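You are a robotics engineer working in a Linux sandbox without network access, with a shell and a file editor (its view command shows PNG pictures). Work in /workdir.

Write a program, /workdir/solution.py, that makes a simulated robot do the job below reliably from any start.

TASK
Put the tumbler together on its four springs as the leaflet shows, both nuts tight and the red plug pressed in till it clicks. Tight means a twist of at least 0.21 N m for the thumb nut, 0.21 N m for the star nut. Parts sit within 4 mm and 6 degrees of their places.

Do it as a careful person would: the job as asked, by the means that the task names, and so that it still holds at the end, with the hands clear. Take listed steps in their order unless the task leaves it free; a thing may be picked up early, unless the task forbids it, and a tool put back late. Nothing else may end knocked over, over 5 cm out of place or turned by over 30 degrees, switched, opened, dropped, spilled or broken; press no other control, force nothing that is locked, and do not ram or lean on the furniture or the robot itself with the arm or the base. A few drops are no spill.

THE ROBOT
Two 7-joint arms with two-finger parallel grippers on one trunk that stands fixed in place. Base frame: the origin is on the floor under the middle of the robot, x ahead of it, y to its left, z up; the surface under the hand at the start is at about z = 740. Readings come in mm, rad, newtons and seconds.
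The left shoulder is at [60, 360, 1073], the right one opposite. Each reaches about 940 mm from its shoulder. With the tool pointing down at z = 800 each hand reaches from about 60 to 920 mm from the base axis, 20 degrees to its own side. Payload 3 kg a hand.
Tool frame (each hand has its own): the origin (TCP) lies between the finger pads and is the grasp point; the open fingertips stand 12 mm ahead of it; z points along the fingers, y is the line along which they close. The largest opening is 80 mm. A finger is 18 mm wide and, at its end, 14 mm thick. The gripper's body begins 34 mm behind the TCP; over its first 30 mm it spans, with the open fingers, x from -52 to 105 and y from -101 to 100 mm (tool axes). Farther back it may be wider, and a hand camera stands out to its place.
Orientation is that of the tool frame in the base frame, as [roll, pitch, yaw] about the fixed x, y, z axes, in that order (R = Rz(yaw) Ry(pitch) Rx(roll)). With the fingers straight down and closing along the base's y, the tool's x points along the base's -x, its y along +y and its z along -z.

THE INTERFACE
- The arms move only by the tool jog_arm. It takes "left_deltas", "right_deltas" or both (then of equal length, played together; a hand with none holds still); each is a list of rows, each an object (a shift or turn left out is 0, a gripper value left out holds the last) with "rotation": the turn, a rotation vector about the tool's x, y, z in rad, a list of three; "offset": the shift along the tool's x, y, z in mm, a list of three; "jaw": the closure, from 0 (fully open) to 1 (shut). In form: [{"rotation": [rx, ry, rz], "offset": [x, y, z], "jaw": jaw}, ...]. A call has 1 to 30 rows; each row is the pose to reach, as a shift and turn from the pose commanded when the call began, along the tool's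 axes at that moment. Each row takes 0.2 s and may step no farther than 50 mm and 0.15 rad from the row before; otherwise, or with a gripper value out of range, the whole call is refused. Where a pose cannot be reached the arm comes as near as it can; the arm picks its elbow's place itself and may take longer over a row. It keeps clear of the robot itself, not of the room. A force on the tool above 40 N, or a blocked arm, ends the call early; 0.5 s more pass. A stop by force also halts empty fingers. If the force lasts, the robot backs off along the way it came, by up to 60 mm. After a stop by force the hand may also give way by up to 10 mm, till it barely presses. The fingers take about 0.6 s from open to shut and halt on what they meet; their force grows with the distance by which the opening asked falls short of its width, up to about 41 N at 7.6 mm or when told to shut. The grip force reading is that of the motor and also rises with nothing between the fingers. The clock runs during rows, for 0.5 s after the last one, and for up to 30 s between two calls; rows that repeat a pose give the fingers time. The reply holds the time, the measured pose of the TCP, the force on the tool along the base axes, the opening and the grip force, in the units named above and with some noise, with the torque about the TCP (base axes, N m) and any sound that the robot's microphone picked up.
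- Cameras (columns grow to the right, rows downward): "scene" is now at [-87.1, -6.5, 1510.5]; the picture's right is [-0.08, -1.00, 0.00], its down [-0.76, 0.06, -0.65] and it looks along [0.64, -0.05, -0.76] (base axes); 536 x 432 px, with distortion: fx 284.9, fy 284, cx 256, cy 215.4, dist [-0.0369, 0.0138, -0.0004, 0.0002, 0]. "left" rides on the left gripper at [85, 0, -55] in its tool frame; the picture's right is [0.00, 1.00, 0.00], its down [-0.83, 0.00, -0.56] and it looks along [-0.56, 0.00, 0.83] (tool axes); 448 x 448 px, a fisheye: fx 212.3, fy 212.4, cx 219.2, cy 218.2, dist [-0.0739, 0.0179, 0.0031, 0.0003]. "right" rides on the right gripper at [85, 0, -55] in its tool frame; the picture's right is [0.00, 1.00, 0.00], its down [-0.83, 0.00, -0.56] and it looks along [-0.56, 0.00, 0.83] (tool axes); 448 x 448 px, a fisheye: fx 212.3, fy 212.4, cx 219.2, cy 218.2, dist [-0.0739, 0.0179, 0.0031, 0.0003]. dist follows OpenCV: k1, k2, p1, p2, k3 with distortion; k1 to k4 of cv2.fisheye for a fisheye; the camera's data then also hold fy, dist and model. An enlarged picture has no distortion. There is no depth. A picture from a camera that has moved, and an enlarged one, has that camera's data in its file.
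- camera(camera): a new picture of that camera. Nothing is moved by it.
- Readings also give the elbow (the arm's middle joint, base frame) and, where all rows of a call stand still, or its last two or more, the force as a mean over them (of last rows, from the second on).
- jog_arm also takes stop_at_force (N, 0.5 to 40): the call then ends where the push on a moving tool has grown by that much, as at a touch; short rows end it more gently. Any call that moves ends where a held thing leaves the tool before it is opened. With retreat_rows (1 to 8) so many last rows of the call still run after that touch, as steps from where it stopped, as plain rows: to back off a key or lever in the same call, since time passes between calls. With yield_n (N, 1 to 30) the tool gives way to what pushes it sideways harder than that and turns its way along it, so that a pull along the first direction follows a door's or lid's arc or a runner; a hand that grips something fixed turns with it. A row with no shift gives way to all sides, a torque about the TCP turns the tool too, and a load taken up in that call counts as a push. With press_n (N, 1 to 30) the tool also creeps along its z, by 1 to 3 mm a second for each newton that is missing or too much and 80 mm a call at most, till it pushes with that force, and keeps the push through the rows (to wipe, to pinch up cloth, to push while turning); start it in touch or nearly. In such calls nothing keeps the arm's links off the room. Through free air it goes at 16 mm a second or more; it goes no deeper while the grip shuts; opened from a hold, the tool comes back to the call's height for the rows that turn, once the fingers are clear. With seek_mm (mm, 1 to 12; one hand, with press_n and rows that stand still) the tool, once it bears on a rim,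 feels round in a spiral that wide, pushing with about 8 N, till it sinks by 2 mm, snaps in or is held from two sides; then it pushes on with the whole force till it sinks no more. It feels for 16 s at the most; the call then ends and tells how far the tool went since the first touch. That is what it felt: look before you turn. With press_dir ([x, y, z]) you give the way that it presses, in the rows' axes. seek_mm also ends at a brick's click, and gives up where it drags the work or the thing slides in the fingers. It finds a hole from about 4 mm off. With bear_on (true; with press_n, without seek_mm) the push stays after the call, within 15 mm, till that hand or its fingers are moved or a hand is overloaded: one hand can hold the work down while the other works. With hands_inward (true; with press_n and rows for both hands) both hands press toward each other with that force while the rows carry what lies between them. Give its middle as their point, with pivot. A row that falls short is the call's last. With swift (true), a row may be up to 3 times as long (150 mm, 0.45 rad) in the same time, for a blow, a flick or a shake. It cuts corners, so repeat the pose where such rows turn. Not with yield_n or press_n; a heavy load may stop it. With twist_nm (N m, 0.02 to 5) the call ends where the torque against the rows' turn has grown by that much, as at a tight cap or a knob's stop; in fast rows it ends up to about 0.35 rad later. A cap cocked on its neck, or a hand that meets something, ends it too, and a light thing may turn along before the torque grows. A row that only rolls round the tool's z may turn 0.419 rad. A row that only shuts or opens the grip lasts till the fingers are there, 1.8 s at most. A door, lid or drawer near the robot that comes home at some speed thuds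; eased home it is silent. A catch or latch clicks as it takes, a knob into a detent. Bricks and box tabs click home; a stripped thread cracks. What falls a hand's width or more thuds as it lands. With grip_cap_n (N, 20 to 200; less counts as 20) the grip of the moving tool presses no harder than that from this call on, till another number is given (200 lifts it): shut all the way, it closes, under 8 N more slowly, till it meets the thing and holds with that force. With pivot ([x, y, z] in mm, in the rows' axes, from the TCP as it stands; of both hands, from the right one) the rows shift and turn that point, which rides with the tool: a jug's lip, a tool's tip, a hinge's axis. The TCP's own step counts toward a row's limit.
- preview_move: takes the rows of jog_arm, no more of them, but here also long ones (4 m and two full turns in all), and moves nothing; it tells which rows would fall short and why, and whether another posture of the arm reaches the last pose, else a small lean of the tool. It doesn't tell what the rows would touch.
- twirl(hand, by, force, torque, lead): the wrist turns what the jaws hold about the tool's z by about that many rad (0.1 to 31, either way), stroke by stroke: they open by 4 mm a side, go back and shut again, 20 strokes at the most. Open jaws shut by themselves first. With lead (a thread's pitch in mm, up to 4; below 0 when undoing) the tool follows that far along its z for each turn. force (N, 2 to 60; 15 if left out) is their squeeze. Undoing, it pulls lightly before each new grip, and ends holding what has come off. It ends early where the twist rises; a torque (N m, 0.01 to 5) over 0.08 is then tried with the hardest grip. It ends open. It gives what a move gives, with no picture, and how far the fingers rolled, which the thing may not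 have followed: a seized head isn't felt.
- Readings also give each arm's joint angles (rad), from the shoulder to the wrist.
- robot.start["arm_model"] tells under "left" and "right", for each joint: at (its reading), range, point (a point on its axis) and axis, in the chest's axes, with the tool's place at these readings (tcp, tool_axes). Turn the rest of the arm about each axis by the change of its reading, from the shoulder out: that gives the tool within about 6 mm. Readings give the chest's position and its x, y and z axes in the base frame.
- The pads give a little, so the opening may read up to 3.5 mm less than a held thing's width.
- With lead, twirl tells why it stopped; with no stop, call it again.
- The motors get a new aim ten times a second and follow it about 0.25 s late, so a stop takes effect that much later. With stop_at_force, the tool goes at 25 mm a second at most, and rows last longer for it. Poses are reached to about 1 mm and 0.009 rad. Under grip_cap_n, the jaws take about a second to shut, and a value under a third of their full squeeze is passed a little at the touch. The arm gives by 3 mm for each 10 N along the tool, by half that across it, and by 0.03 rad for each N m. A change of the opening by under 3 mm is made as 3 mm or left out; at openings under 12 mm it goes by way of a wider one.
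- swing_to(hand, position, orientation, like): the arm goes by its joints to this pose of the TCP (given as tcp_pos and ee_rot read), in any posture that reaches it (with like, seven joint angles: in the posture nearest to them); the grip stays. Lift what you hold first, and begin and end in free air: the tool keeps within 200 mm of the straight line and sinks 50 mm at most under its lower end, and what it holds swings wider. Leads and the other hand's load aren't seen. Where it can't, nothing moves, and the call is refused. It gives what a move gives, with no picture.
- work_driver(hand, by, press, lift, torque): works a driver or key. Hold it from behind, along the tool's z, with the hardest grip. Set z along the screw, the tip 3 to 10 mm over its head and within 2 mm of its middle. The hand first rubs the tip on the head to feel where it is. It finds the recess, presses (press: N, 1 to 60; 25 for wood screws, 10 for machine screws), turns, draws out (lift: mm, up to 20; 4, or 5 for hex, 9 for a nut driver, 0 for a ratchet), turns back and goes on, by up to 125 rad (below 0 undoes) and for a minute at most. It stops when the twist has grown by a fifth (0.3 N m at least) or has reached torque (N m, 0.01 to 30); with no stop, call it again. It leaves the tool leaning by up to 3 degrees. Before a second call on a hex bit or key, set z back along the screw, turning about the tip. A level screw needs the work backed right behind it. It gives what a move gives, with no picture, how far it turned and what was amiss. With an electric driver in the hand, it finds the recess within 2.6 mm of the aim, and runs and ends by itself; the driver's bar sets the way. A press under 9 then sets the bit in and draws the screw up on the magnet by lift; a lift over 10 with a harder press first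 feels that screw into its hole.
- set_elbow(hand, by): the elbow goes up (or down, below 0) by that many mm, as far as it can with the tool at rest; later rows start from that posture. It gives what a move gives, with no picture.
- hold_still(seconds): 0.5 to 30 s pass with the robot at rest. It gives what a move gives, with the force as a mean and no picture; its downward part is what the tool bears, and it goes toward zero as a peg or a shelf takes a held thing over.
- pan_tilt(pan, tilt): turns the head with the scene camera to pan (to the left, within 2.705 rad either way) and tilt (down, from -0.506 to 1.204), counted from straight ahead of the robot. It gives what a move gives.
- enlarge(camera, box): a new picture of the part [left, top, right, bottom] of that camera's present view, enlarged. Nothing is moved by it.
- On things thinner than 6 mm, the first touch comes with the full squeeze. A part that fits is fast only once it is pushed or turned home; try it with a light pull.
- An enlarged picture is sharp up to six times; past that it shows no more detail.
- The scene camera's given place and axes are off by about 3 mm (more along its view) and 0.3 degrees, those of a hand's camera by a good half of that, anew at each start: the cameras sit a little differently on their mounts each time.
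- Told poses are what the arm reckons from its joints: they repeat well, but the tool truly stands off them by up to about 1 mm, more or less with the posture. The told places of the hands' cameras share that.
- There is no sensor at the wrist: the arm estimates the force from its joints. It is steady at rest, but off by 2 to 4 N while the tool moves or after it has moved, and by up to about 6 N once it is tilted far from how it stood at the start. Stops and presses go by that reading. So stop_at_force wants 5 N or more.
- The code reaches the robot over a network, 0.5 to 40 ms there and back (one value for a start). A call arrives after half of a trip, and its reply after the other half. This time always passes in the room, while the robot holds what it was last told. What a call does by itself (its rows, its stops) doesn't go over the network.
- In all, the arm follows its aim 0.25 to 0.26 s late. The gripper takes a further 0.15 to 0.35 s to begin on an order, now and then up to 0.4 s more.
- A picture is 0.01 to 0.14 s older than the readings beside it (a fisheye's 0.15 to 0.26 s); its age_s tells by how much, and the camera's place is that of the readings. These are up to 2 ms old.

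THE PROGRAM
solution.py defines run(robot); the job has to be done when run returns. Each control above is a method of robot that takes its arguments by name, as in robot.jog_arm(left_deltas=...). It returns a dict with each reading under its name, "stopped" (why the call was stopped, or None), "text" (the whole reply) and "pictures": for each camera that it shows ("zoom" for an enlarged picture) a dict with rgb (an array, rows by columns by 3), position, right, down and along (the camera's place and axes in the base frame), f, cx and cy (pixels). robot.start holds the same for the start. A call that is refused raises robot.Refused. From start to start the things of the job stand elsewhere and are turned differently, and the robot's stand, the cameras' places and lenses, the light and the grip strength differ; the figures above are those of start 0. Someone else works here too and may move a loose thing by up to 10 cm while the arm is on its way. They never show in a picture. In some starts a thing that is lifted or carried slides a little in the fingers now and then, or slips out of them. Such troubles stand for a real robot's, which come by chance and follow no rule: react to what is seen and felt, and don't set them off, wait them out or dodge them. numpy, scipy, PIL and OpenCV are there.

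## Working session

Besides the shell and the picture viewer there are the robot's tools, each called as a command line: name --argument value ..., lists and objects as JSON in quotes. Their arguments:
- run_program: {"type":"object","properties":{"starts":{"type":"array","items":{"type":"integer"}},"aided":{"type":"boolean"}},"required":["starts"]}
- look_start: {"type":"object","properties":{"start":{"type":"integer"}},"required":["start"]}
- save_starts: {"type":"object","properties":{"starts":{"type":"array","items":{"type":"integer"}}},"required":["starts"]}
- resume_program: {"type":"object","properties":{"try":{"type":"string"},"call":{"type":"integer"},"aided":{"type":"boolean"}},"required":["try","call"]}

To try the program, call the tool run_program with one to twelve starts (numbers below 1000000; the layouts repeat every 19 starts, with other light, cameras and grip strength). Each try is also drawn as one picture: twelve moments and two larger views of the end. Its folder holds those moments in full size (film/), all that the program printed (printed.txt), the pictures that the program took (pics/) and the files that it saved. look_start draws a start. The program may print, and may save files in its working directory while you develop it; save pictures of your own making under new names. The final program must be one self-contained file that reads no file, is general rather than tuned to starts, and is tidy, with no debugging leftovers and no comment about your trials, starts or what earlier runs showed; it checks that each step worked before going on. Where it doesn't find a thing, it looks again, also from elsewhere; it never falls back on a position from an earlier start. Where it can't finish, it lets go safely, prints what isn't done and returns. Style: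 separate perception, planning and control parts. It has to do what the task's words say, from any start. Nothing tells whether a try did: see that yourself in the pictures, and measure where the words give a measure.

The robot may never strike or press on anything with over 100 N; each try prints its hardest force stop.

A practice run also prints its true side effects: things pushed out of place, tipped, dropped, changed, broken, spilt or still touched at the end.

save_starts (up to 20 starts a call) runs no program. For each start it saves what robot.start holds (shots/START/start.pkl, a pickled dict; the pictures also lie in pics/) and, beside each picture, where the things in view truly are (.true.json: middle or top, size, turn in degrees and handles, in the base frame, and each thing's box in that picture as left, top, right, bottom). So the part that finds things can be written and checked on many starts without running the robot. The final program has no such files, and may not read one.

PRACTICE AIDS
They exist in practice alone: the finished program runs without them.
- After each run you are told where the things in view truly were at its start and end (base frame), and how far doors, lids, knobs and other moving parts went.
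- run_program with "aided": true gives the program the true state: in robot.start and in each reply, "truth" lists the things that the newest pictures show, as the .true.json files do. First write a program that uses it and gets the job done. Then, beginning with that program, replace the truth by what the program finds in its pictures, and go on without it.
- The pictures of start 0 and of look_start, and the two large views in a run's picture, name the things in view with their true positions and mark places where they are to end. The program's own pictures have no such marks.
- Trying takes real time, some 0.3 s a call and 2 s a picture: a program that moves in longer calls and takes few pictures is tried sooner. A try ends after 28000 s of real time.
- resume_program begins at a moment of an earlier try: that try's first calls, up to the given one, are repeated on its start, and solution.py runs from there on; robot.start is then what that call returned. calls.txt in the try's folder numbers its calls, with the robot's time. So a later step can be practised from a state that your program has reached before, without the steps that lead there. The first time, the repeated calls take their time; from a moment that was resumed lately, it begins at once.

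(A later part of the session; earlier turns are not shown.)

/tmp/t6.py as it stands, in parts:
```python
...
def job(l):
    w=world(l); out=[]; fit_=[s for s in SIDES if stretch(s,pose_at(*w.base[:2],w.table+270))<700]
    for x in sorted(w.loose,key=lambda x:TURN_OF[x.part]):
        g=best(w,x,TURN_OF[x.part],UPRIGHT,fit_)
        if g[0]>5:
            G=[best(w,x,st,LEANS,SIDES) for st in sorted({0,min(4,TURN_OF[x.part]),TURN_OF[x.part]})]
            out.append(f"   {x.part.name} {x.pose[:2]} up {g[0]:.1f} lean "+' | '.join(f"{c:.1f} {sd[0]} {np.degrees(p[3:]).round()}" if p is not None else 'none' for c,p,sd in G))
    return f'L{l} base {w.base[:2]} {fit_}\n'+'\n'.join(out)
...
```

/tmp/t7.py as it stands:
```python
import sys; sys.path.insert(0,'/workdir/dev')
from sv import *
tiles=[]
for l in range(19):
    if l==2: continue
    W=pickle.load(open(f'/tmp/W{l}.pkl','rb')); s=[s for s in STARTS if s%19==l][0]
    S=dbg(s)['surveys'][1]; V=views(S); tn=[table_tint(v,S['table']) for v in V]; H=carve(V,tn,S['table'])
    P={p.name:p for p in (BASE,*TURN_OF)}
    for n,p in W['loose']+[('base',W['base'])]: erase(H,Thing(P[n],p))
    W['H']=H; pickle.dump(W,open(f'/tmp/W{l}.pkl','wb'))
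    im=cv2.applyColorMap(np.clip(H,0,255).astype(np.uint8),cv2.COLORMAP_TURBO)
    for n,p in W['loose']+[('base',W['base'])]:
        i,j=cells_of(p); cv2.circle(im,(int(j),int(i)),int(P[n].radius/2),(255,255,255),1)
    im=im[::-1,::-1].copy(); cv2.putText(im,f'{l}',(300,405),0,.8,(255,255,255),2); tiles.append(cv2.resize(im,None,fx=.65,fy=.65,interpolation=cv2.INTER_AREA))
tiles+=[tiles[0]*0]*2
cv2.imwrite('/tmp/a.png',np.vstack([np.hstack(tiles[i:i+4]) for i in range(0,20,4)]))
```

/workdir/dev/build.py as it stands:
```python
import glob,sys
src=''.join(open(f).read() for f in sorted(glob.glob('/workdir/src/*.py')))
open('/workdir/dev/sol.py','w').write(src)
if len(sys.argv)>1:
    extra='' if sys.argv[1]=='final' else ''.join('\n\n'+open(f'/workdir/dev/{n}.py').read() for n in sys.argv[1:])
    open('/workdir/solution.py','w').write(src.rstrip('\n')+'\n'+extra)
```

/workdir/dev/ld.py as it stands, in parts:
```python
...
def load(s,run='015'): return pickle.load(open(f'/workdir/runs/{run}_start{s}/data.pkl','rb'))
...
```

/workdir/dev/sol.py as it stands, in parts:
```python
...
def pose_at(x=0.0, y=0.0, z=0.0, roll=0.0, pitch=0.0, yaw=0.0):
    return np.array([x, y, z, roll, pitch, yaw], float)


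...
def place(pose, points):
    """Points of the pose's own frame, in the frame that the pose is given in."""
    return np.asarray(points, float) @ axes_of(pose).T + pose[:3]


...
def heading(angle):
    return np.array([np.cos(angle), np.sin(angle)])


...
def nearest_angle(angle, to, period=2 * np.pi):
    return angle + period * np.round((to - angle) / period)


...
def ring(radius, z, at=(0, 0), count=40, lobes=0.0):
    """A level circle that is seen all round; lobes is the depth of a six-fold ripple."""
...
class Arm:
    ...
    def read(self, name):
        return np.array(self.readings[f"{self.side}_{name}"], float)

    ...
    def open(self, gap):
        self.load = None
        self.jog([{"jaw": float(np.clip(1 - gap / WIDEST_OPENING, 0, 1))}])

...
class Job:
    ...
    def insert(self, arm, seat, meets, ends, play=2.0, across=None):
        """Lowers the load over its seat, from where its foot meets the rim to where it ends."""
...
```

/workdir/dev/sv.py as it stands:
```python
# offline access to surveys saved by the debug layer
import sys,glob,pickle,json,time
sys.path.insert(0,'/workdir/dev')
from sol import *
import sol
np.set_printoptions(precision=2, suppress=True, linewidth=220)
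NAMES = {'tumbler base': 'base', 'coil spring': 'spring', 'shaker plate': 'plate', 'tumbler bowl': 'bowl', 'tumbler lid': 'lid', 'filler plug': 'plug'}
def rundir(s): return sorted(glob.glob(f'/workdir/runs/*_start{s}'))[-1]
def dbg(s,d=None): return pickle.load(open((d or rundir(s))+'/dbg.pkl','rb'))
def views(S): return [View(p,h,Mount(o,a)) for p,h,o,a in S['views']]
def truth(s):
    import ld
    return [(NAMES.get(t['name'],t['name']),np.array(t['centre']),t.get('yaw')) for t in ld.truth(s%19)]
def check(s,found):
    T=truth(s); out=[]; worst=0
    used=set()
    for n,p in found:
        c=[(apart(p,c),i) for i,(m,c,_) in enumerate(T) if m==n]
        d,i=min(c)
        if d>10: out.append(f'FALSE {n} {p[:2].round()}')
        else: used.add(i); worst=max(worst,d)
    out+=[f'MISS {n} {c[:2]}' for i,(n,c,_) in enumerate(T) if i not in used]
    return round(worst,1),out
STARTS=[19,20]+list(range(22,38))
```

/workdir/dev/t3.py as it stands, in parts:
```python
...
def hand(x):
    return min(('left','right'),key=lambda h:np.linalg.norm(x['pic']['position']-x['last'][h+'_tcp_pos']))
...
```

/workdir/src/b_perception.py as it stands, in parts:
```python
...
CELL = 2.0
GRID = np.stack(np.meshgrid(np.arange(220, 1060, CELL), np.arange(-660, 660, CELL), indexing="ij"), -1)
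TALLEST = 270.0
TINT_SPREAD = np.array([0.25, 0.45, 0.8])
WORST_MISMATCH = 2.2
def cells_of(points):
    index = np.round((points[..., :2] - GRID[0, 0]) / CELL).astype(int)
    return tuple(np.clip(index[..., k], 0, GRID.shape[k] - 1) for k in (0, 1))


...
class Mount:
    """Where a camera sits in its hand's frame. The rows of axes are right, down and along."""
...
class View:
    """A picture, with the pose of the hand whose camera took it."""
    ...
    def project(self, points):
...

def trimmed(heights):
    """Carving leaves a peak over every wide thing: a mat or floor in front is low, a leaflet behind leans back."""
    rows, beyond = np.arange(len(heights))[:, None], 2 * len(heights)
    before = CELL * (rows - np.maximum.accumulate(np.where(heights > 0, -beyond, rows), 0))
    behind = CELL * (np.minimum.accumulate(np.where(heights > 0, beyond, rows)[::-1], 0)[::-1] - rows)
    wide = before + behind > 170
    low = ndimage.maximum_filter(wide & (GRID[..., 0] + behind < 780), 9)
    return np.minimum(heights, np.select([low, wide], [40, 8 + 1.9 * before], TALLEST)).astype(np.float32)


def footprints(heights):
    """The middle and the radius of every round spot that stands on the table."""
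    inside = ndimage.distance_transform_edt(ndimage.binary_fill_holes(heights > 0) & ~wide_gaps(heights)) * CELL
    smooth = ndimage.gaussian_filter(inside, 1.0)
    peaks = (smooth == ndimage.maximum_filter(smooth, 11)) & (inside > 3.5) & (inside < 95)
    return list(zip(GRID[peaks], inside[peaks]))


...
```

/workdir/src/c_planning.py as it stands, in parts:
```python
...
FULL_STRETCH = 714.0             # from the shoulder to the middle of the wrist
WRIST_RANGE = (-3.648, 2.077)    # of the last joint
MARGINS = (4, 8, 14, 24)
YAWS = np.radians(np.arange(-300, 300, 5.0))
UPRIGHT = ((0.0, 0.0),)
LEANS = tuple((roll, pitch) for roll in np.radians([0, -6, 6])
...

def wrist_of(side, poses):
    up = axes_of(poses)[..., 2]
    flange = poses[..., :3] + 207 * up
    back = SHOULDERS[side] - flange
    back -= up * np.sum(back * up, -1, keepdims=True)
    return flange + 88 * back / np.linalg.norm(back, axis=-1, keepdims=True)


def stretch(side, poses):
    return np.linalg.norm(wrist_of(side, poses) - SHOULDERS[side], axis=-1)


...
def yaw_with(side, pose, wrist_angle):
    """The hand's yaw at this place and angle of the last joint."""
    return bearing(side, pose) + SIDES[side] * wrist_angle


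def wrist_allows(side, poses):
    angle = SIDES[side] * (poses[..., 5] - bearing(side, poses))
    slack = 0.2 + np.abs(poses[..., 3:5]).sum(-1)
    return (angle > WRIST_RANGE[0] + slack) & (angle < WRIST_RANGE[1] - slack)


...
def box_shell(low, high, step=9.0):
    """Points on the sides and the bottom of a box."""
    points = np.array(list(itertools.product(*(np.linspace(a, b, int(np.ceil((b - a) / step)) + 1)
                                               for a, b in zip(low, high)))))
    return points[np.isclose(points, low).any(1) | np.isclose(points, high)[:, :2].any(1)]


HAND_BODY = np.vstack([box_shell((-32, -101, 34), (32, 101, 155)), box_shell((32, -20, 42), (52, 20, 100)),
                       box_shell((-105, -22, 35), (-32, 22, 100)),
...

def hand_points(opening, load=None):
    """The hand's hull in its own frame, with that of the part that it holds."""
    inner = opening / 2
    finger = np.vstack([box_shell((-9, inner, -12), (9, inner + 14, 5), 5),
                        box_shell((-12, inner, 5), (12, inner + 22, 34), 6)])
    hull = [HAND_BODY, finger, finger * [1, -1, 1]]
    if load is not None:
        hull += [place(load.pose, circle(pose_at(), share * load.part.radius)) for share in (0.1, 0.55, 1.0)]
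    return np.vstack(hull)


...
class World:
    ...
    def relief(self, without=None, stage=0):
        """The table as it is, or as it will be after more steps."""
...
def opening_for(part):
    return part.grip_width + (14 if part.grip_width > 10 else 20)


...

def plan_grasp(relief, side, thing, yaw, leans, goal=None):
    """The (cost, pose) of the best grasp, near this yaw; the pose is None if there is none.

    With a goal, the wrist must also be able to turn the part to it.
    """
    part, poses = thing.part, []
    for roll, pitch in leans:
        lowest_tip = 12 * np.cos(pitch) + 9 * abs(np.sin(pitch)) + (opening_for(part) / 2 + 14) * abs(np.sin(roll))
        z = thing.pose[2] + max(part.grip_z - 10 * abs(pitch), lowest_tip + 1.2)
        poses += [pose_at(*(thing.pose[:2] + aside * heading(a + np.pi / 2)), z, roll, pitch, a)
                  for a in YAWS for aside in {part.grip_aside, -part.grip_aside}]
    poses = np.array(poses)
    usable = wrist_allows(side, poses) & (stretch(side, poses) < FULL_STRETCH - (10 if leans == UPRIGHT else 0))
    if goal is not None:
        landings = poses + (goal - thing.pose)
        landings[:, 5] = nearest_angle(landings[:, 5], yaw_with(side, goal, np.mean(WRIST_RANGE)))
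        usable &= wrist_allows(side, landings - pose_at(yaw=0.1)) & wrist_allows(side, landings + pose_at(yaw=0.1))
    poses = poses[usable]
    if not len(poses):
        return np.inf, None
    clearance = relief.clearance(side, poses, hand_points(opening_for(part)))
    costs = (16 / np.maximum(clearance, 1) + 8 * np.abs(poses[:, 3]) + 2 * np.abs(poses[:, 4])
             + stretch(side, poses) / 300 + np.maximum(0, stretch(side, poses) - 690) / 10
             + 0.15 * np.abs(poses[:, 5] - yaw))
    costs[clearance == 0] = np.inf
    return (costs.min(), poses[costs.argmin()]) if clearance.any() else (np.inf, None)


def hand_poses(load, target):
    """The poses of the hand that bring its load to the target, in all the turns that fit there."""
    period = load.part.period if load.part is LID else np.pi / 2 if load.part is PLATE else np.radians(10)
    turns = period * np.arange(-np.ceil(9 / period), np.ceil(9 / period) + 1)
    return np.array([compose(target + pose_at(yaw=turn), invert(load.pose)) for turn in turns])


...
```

```bash
cd /workdir; cat > /tmp/t8.py <<'EOF'
import sys; sys.path.insert(0,'/workdir/dev')
from sv import *
O=pickle.load(open('runs/020_start21/hand.pkl','rb')); tiles=[]
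def box(lo,hi):
    C=np.array(list(itertools.product(*zip(lo,hi)))); return [(a,b) for a,b in itertools.combinations(C,2) if (a!=b).sum()==1]
for p,h,o,a,pose,gap in O:
    v=View(p,h,Mount(o,a)); im=p['rgb'].copy()
    for lo,hi,c in (((-32,-101,34),(32,101,100),(0,255,0)),((32,-20,42),(52,20,100),(255,0,0)),((-105,-22,35),(-32,22,100),(0,255,255))):
        for A,B in box(lo,hi):
            u=v.project(place(pose,[A,B])).round().astype(int); cv2.line(im,tuple(u[0].tolist()),tuple(u[1].tolist()),c,1,cv2.LINE_AA)
    tiles.append(im); print(im.shape,v.origin,pose)
cv2.imwrite('/tmp/a.png',np.vstack([np.hstack([cv2.resize(t,(448,448)) for t in tiles[i:i+4]]) for i in (0,4)])[...,::-1])
EOF
python /tmp/t8.py
```

```text
(448, 448, 3) [ 560.93 -213.13 1039.99] [ 560.5  109.9 1000.6    0.     0.    -0. ]
(448, 448, 3) [ 560.93 -213.13 1040.09] [ 559.9   109.7  1000.1    -0.      0.     -1.57]
(448, 448, 3) [ 560.93 -213.13 1039.99] [ 560.    110.2  1000.      0.     -0.     -3.14]
(448, 448, 3) [ 560.93 -213.13 1040.09] [ 560.3   109.8  1000.3    -0.      0.      1.57]
(448, 448, 3) [ 560.93 -213.13 1040.09] [ 560.5   110.2  1000.2    -0.     -0.     -0.79]
(448, 448, 3) [ 560.93 -213.13 1040.09] [ 560.5   110.2  1099.7     0.     -0.     -3.14]
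(448, 448, 3) [ 560.93 -213.13 1040.09] [ 560.3   110.2  1099.6    -0.     -0.     -0.79]
(448, 448, 3) [ 560.93 -213.13 1040.09] [ 560.3  110.2 1099.6   -0.     0.    -0. ]
```

View /tmp/a.png

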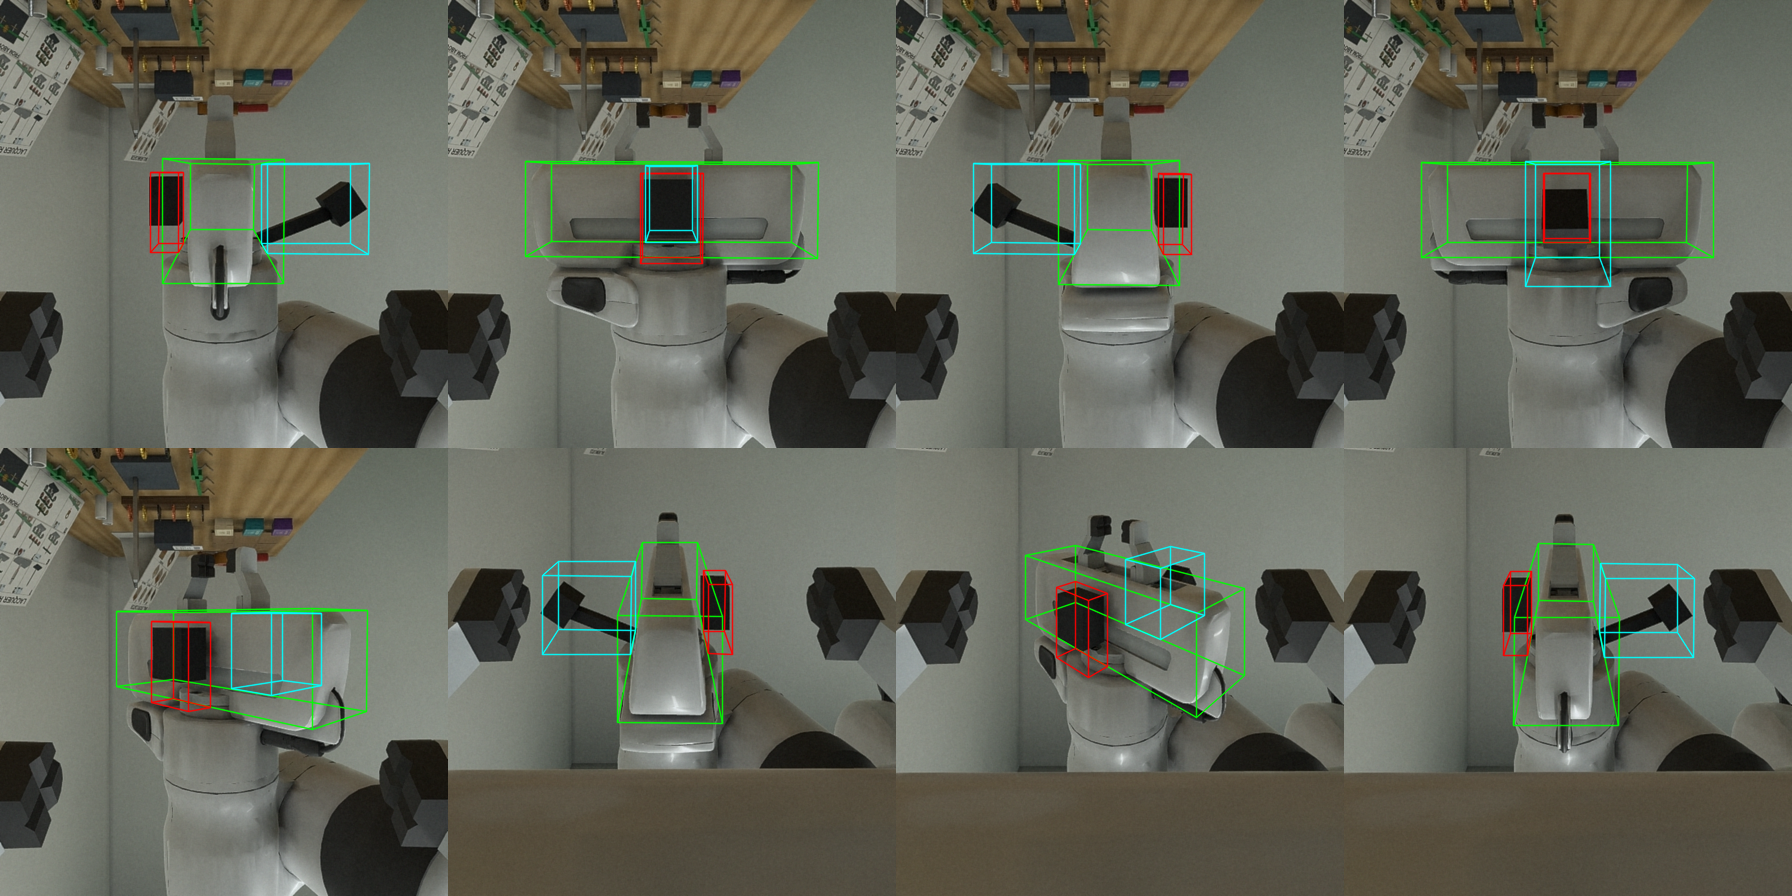

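```bash
cd /workdir; cat > /tmp/t9.py <<'EOF'
import sys; sys.path.insert(0,'/workdir/dev')
from sv import *
O=pickle.load(open('runs/020_start21/hand.pkl','rb')); tiles=[]
K=3.4
for k,ax,off in ((0,0,0),(0,0,-95),(3,1,-85),(3,1,-20)):
    p,h,o,a,pose,gap=O[k]; v=View(p,h,Mount(o,a))
    u,z=np.meshgrid(np.arange(-130,130,1/K),np.arange(130,-20,-1/K))
    P=np.zeros(u.shape+(3,)); P[...,ax]=u; P[...,1-ax]=off; P[...,2]=z
    px=v.project(place(pose,P.reshape(-1,3))).reshape(u.shape+(2,)).astype(np.float32)
    im=cv2.remap(p['rgb'],px[...,0],px[...,1],cv2.INTER_CUBIC); im=(255*(im/255.)**.6).astype(np.uint8); g=im.copy()
    for t in range(-120,130,20): cv2.line(g,(int((t+130)*K),0),(int((t+130)*K),2000),(0,255,0),1); cv2.putText(im,str(t),(int((t+130)*K)-10,12),0,.4,(255,255,0))
    for t in range(0,130,20): cv2.line(g,(0,int((130-t)*K)),(2000,int((130-t)*K)),(0,255,0),1); cv2.putText(im,str(t),(2,int((130-t)*K)),0,.4,(255,255,0))
    tiles.append(cv2.addWeighted(im,.7,g,.3,0))
cv2.imwrite('/tmp/a.png',np.vstack([np.hstack(tiles[:2]),np.hstack(tiles[2:])])[...,::-1])
EOF
python /tmp/t9.py
```

```text
(no output)
```

View /tmp/a.png

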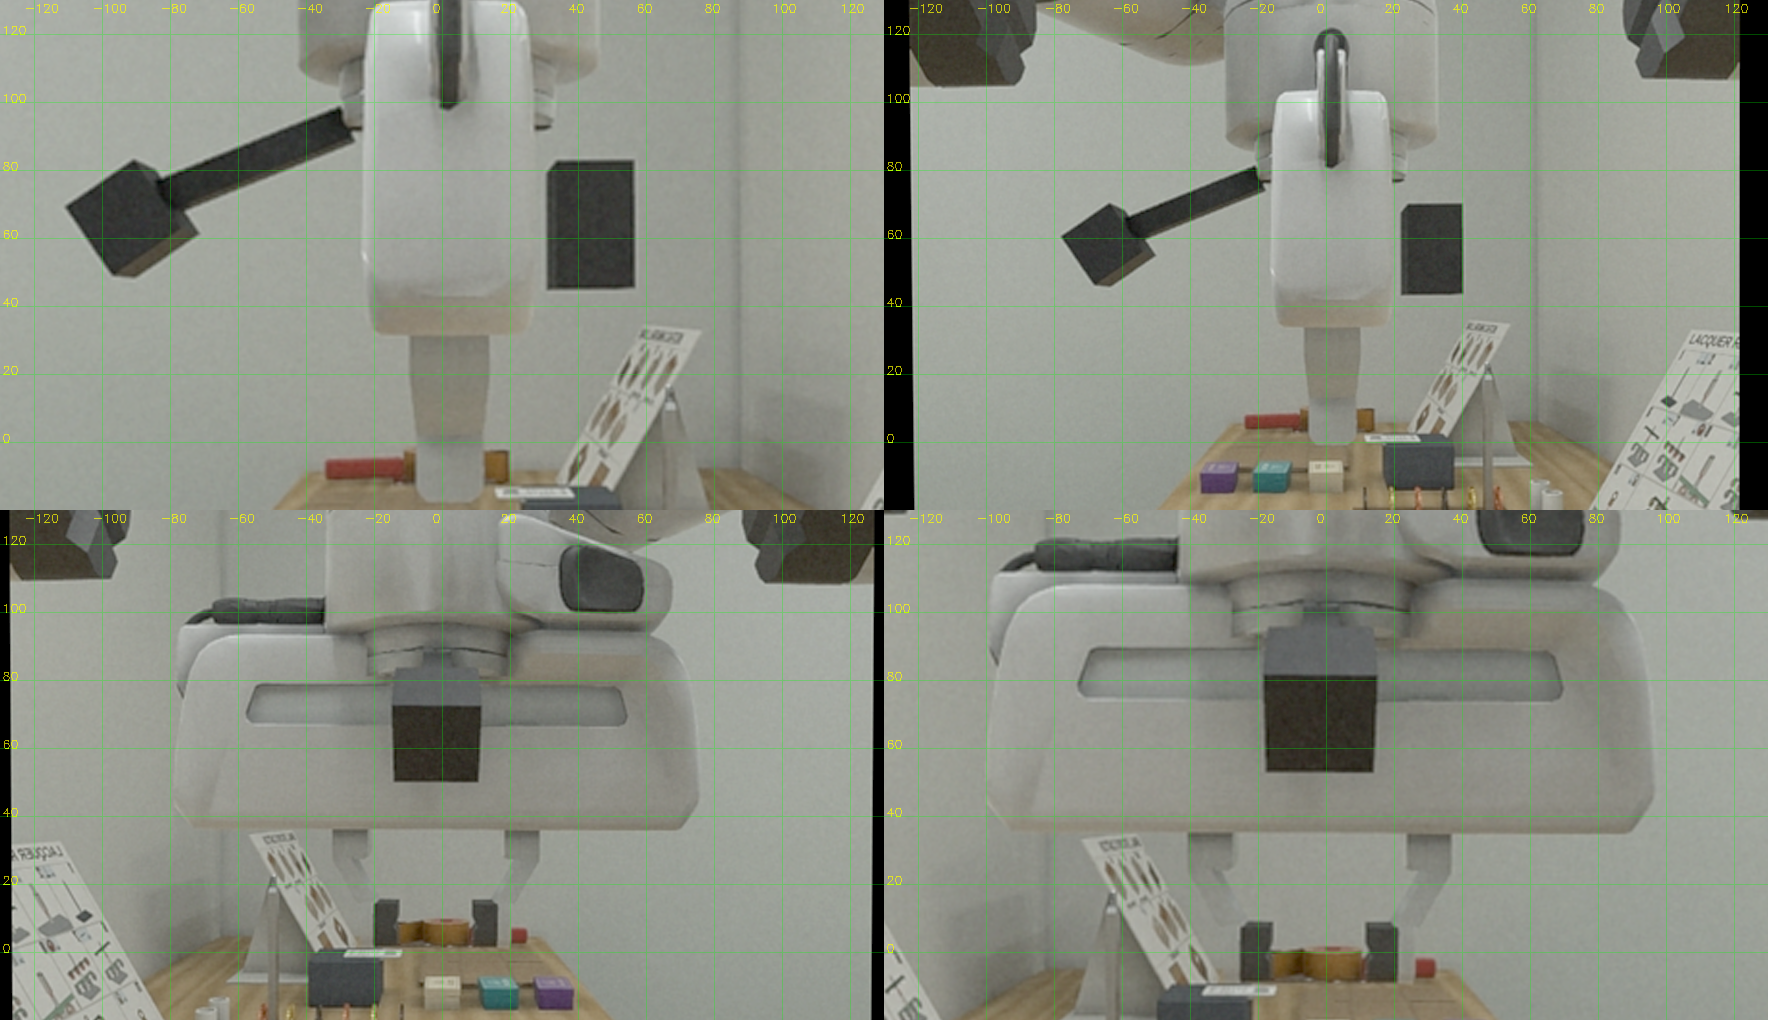

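```bash
cd /workdir; python - <<'EOF'
p='src/b_perception.py'; s=open(p).read()
old=s[s.index("def trimmed"):s.index("def footprints")]
new='''def trimmed(heights):
    """Carving leaves a peak over every wide thing. Those in front are taken down; a leaflet behind leans back."""
    rows, beyond = np.arange(len(heights))[:, None], 2 * len(heights)
    before = CELL * (rows - np.maximum.accumulate(np.where(heights > 0, -beyond, rows), 0))
    behind = CELL * (np.minimum.accumulate(np.where(heights > 0, beyond, rows)[::-1], 0)[::-1] - rows)
    wide, in_front = before + behind > 170, GRID[..., 0] + behind < 780
    peak = 1.5 * CELL * ndimage.distance_transform_edt(heights > 0)
    limit = np.select([ndimage.maximum_filter(wide & in_front, 9), wide],
                      [LOW, 8 + 1.9 * before], np.maximum(LOW, heights - peak))
    return np.minimum(heights, limit).astype(np.float32)


'''
s=s.replace(old,new).replace("TALLEST = 270.0\n","LOW, TALLEST = 35.0, 270.0\n"); open(p,'w').write(s)
p='src/c_planning.py'; s=open(p).read()
old=s[s.index("HAND_BODY ="):s.index("def hand_points")]
new='''HAND_BODY = np.vstack([box_shell((-21, -101, 34), (21, 101, 60)), box_shell((-26, -101, 60), (26, 101, 105)),
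                       box_shell((28, -19, 43), (52, 19, 80)), box_shell((-45, -92, 105), (45, 92, 150), 15),
                       box_shell((-100, -14, 48), (-72, 14, 62)), box_shell((-111, -14, 62), (-26, 14, 90)),
                       *(ring(50, z, count=20)(None)[0] for z in range(150, 240, 15))])


'''
s=s.replace(old,new)
s=s.replace("box_shell((-12, inner, 5), (12, inner + 22, 34), 6)","box_shell((-11, inner, 5), (11, inner + 24, 34), 6)")
s=s.replace("MARGINS = (4, 8, 14, 24)","MARGINS = (2, 4, 8, 14, 24)")
old=s[s.index("UPRIGHT = ("):s.index("def wrist_of")]
new='''# Ways to hold a part: the hand's roll and pitch, and how far off the part's middle the pads sit.
UPRIGHT = ((0.0, 0.0, 0.0),)
ANY_WAY = tuple(itertools.product(np.radians([0, -6, 6]), np.radians([0, -8, 8, -16, 16, -24, 24, -30, 32, 40]),
                                  (0.0, -5.0, 5.0)))


'''
s=s.replace(old,new)
old=s[s.index("def plan_grasp"):s.index("def hand_poses")]
new='''def grasps(thing, way):
    """The poses of the hand, one for every yaw, that hold the thing in this way."""
    part, (roll, pitch, off) = thing.part, way
    tip = 12 * np.cos(pitch) + 9 * abs(np.sin(pitch)) + (opening_for(part) / 2 + 14) * abs(np.sin(roll))
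    poses = np.tile(pose_at(*thing.pose[:2], thing.pose[2] + max(part.grip_z, tip + 1.2), roll, pitch), (len(YAWS), 1))
    poses[:, :2] += off * heading(YAWS).T
    poses[:, 5] = YAWS
    aside = np.c_[part.grip_aside * heading(YAWS + np.pi / 2).T, np.zeros((len(YAWS), 4))]
    return np.vstack([poses + aside, poses - aside]) if part.grip_aside else poses


def plan_grasp(relief, side, thing, yaw, ways, goal=None):
    """The (cost, pose) of the best grasp, near this yaw; the pose is None if there is none.

    With a goal, the wrist must also be able to turn the part to it.
    """
    best, hull = (np.inf, None), hand_points(opening_for(thing.part))
    for way in ways:
        poses = grasps(thing, way)
        length = stretch(side, poses)
        costs = (np.abs(way) @ [8, 2, 0.2] + length / 300 + np.maximum(0, length - 690) / 10
                 + 0.1 * np.abs(poses[:, 5] - yaw))
        usable = wrist_allows(side, poses) & (length < FULL_STRETCH) & (costs + 1 < best[0])
        if goal is not None:
            landings = poses + (goal - thing.pose)
            landings[:, 5] = nearest_angle(landings[:, 5], yaw_with(side, goal, np.mean(WRIST_RANGE)))
            usable &= wrist_allows(side, landings - pose_at(yaw=0.1)) & wrist_allows(side, landings + pose_at(yaw=0.1))
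        if usable.any():
            clearance = relief.clearance(side, poses[usable], hull)
            costs = np.where(clearance > 0, costs[usable] + 14 / np.maximum(clearance, 1), np.inf)
            best = min(best, (costs.min(), poses[usable][costs.argmin()]), key=lambda grasp: grasp[0])
    return best


'''
s=s.replace(old,new); open(p,'w').write(s)
EOF
sed -i 's/LEANS/ANY_WAY/g' /tmp/t6.py src/e_job.py; sed -i 's/if g\[0\]>5:/if g[0]>7:/' /tmp/t6.py; python dev/build.py; python /tmp/t7.py; time python /tmp/t6.py
```

```text
L0 base [539. -16.] ['left', 'right']
   clamp washer [ 664. -106.] up inf lean 3.2 r [  0.   0. 135.] | 3.2 r [  0.   0. 135.] | 3.5 r [  0.  -8. 135.]
   rubber washer [730. -86.] up inf lean 3.2 r [0. 0. 0.] | 3.2 r [0. 0. 0.] | 3.5 r [0. 8. 0.]
   star nut [ 768. -335.] up inf lean 3.4 r [  0.  -8. -60.] | 3.4 r [  0.  -8. -60.] | 3.4 r [  0.  -8. -60.]
L1 base [629. -15.] ['left', 'right']
   rubber washer [ 896. -277.] up inf lean none | none | none
L3 base [690.  25.] ['left', 'right']
   spring [854.  78.] up inf lean 5.5 l [   0.   32. -175.] | 5.5 l [   0.   32. -175.]
   spring [ 842. -135.] up inf lean 3.9 r [  0. -16.  35.] | 3.9 r [  0. -16.  35.]
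   clamp washer [788. -87.] up inf lean 3.7 r [ 0. -8. 85.] | 3.7 r [ 0. -8. 85.] | 4.0 r [  0. -16.  85.]
   thumb nut [837.  25.] up inf lean 10.7 l [   6.   16. -180.] | 9.1 l [ -6. -24. -35.] | none
   rubber washer [ 834. -182.] up inf lean 3.9 r [  0. -16.  40.] | 3.6 r [ 0. -8.  5.] | 3.6 r [ 0. -8.  5.]
L4 base [612.  -7.] ['left', 'right']
   rubber washer [ 801. -339.] up inf lean 5.3 r [  6. -16. -60.] | 5.3 r [  6. -16. -60.] | 5.3 r [  6. -16. -60.]
   star nut [ 847. -279.] up inf lean none | none | none
L5 base [679.  74.] ['left', 'right']
   spring [846.  16.] up inf lean 6.6 l [   0.   32. -170.] | 6.6 l [   0.   32. -170.]
   spring [793.  49.] up inf lean 6.4 l [   0.    8. -190.] | 6.4 l [   0.    8. -190.]
   plug [799. -59.] up inf lean 3.8 r [  0. -16.   0.] | 3.8 r [  0. -16.   0.] | 3.9 r [  0. -16.  65.]
L6 base [576.  53.] ['left', 'right']
   star nut [ 797. -244.] up inf lean 5.4 r [  6. -16. -75.] | 5.4 r [  6. -16. -75.] | 5.4 r [  6. -16. -75.]
L7 base [555.  89.] ['left', 'right']
   thumb nut [694.  31.] up inf lean 3.2 l [  0.   0. -65.] | 3.2 l [ 0.  0. 20.] | 3.7 r [  0.  -8. 120.]
   plug [656. -30.] up inf lean 3.2 r [ 0.  0. 85.] | 3.2 r [ 0.  0. 85.] | 3.4 r [  0.   8. -10.]
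L8 base [590.  25.] ['left', 'right']
   clamp washer [706. -21.] up inf lean 4.3 r [  0.   8. -30.] | 3.9 r [  0.  16. -40.] | 4.8 r [  0. -16. 130.]
L9 base [590. -75.] ['left', 'right']
   star nut [ 801. -423.] up inf lean 7.8 r [  0. -30. -65.] | 7.8 r [  0. -30. -65.] | 7.8 r [  0. -30. -65.]
L10 base [640. -75.] ['left', 'right']
   clamp washer [ 857. -347.] up inf lean 5.2 r [-6. -8. 40.] | 5.2 r [-6. -8. 20.] | 5.2 r [-6. -8. 20.]
   thumb nut [798. -49.] up inf lean 7.4 r [  0. -16. -30.] | 7.4 r [  0. -16. -30.] | none
   star nut [ 797. -103.] up inf lean 5.5 r [  0. -16.  30.] | 5.5 r [  0. -16.  30.] | none
   plug [ 624. -193.] up inf lean 3.4 r [  0. -16.  85.] | 3.3 r [  0. -16.  60.] | 3.5 r [  0. -24.  70.]
L11 base [685.  36.] ['left', 'right']
   spring [819.  73.] up inf lean 5.8 l [   6.   16. -195.] | 5.8 l [   6.   16. -195.]
   rubber washer [697. -74.] up inf lean 4.1 r [  0. -30.  70.] | 3.9 r [  0. -24.  75.] | 4.2 r [  0. -30.  90.]
   star nut [796. -40.] up inf lean 5.6 r [ -6.   8. 175.] | 5.6 r [ -6.   8. 175.] | 6.2 r [ -6. -24. 100.]
L12 base [606. -46.] ['left', 'right']
   clamp washer [ 779. -369.] up inf lean 7.6 r [  0. -24. -75.] | 7.6 r [  0. -24. -75.] | 7.6 r [  0. -24. -75.]
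   rubber washer [634.  80.] up inf lean 3.9 l [  0.  -8. -60.] | 3.4 l [  0. -16. -65.] | 3.4 l [  0. -16. -65.]
   plug [ 568. -340.] up inf lean 5.0 r [  6.  24. 130.] | 5.0 r [  6.  24. 130.] | 5.0 r [  6.  24. 130.]
L13 base [590.  25.] ['left', 'right']
   star nut [719. -51.] up inf lean 4.4 r [  0.   8. 130.] | 3.2 r [ 0.  0. 15.] | 4.3 r [ 0.  8. 10.]
   plug [481. -13.] up inf lean 3.0 r [  0. -16.  15.] | 3.0 r [  0. -16.  15.] | 3.3 r [  0. -24.  20.]
L14 base [584. -42.] ['left', 'right']
   clamp washer [698. -29.] up inf lean 4.6 r [  0.  16. -30.] | 4.8 l [   0.  -16. -135.] | 5.5 l [   0.  -24. -135.]
   thumb nut [ 571. -153.] up inf lean 3.4 r [  0. -24.  55.] | 3.4 r [  0. -24.  55.] | 3.6 r [  0. -30.  60.]
   star nut [ 755. -362.] up inf lean 4.5 r [  0. -16. -90.] | 4.5 r [  0. -16. -90.] | 4.5 r [  0. -16. -90.]
L15 base [ 580. -130.] ['left', 'right']
   clamp washer [ 837. -428.] up inf lean 7.8 r [-6.  8. 35.] | 7.8 r [-6.  8. 35.] | 7.8 r [-6.  8. 35.]
   plug [728. -73.] up inf lean 3.5 r [  0.   8. -25.] | 3.5 r [  0.   8. -25.] | none
L16 base [ 594. -102.] ['left', 'right']
   rubber washer [753. -96.] up inf lean 4.9 r [  0.  24. 175.] | 4.9 r [  0.  24. 175.] | none
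   star nut [ 781. -363.] up inf lean 3.9 r [ 0. 16. 50.] | 3.9 r [ 0. 16. 50.] | 3.9 r [ 0. 16. 50.]
   plug [ 477. -130.] up inf lean 2.8 r [  0. -16.   0.] | 2.8 r [  0. -16.   0.] | 3.0 r [  0. -24.   0.]
L17 base [597. -19.] ['left', 'right']
   rubber washer [768. -47.] up inf lean 6.3 r [  0. -16.  20.] | 5.4 l [   0.   32. -165.] | none
   plug [ 725. -132.] up inf lean 3.1 r [0. 0. 0.] | 3.1 r [0. 0. 0.] | 3.4 r [0. 8. 0.]
L18 base [591.  45.] ['left', 'right']

real	0m27.081s
user	0m47.935s
sys	0m0.223s
```

```bash
cd /workdir; python - <<'EOF'
import sys; sys.path.insert(0,'/workdir/dev')
from sv import *
for f in glob.glob('/workdir/shots/1/pics/*.true.json'):
    for t in json.load(open(f))['things']:
        if 'leaflet' in t['name'] or 'sheet' in t['name'] or 'rack' in t['name']: print(t)
S=dbg(20)['surveys'][1]; V=views(S)
W=pickle.load(open('/tmp/W1.pkl','rb')); H=W['H']
for x in range(730,1000,20):
    r=H[cells_of(np.array([x,0.]))[0]]; ys=GRID[0,:,1]; m=(ys>-460)&(ys<-200)
    free=ys[m][r[m]==0]; print(x,free.min() if len(free) else None,free.max() if len(free) else None,r[cells_of(np.array([x,-430.]))[1]],r[cells_of(np.array([x,-220.]))[1]])
im=cv2.imread('/workdir/shots/1/pics/'+[f for f in __import__('os').listdir('/workdir/shots/1/pics') if f.endswith('scene.png')][0])
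a=cv2.resize(im[20:260,200:536],None,fx=3,fy=3,interpolation=cv2.INTER_CUBIC); b=cv2.resize(V[3].picture['rgb'][0:240,130:410,::-1],None,fx=3,fy=3,interpolation=cv2.INTER_CUBIC)
cv2.imwrite('/tmp/a.png',np.hstack([a,b]))
EOF
```

```text
730 -410.0 -202.0 27.0 0.0
750 -408.0 -202.0 65.0 0.0
770 -406.0 -202.0 103.0 0.0
790 -408.0 -202.0 141.0 0.0
810 -408.0 -240.0 179.0 38.4
830 -406.0 -240.0 217.0 76.4
850 -408.0 -240.0 55.0 114.4
870 -406.0 -240.0 45.0 152.4
890 -406.0 -242.0 25.0 190.4
910 -414.0 -242.0 15.0 228.4
930 -458.0 -242.0 0.0 266.4
950 -458.0 -242.0 0.0 275.0
970 -458.0 -244.0 0.0 275.0
990 -458.0 -244.0 0.0 275.0
```

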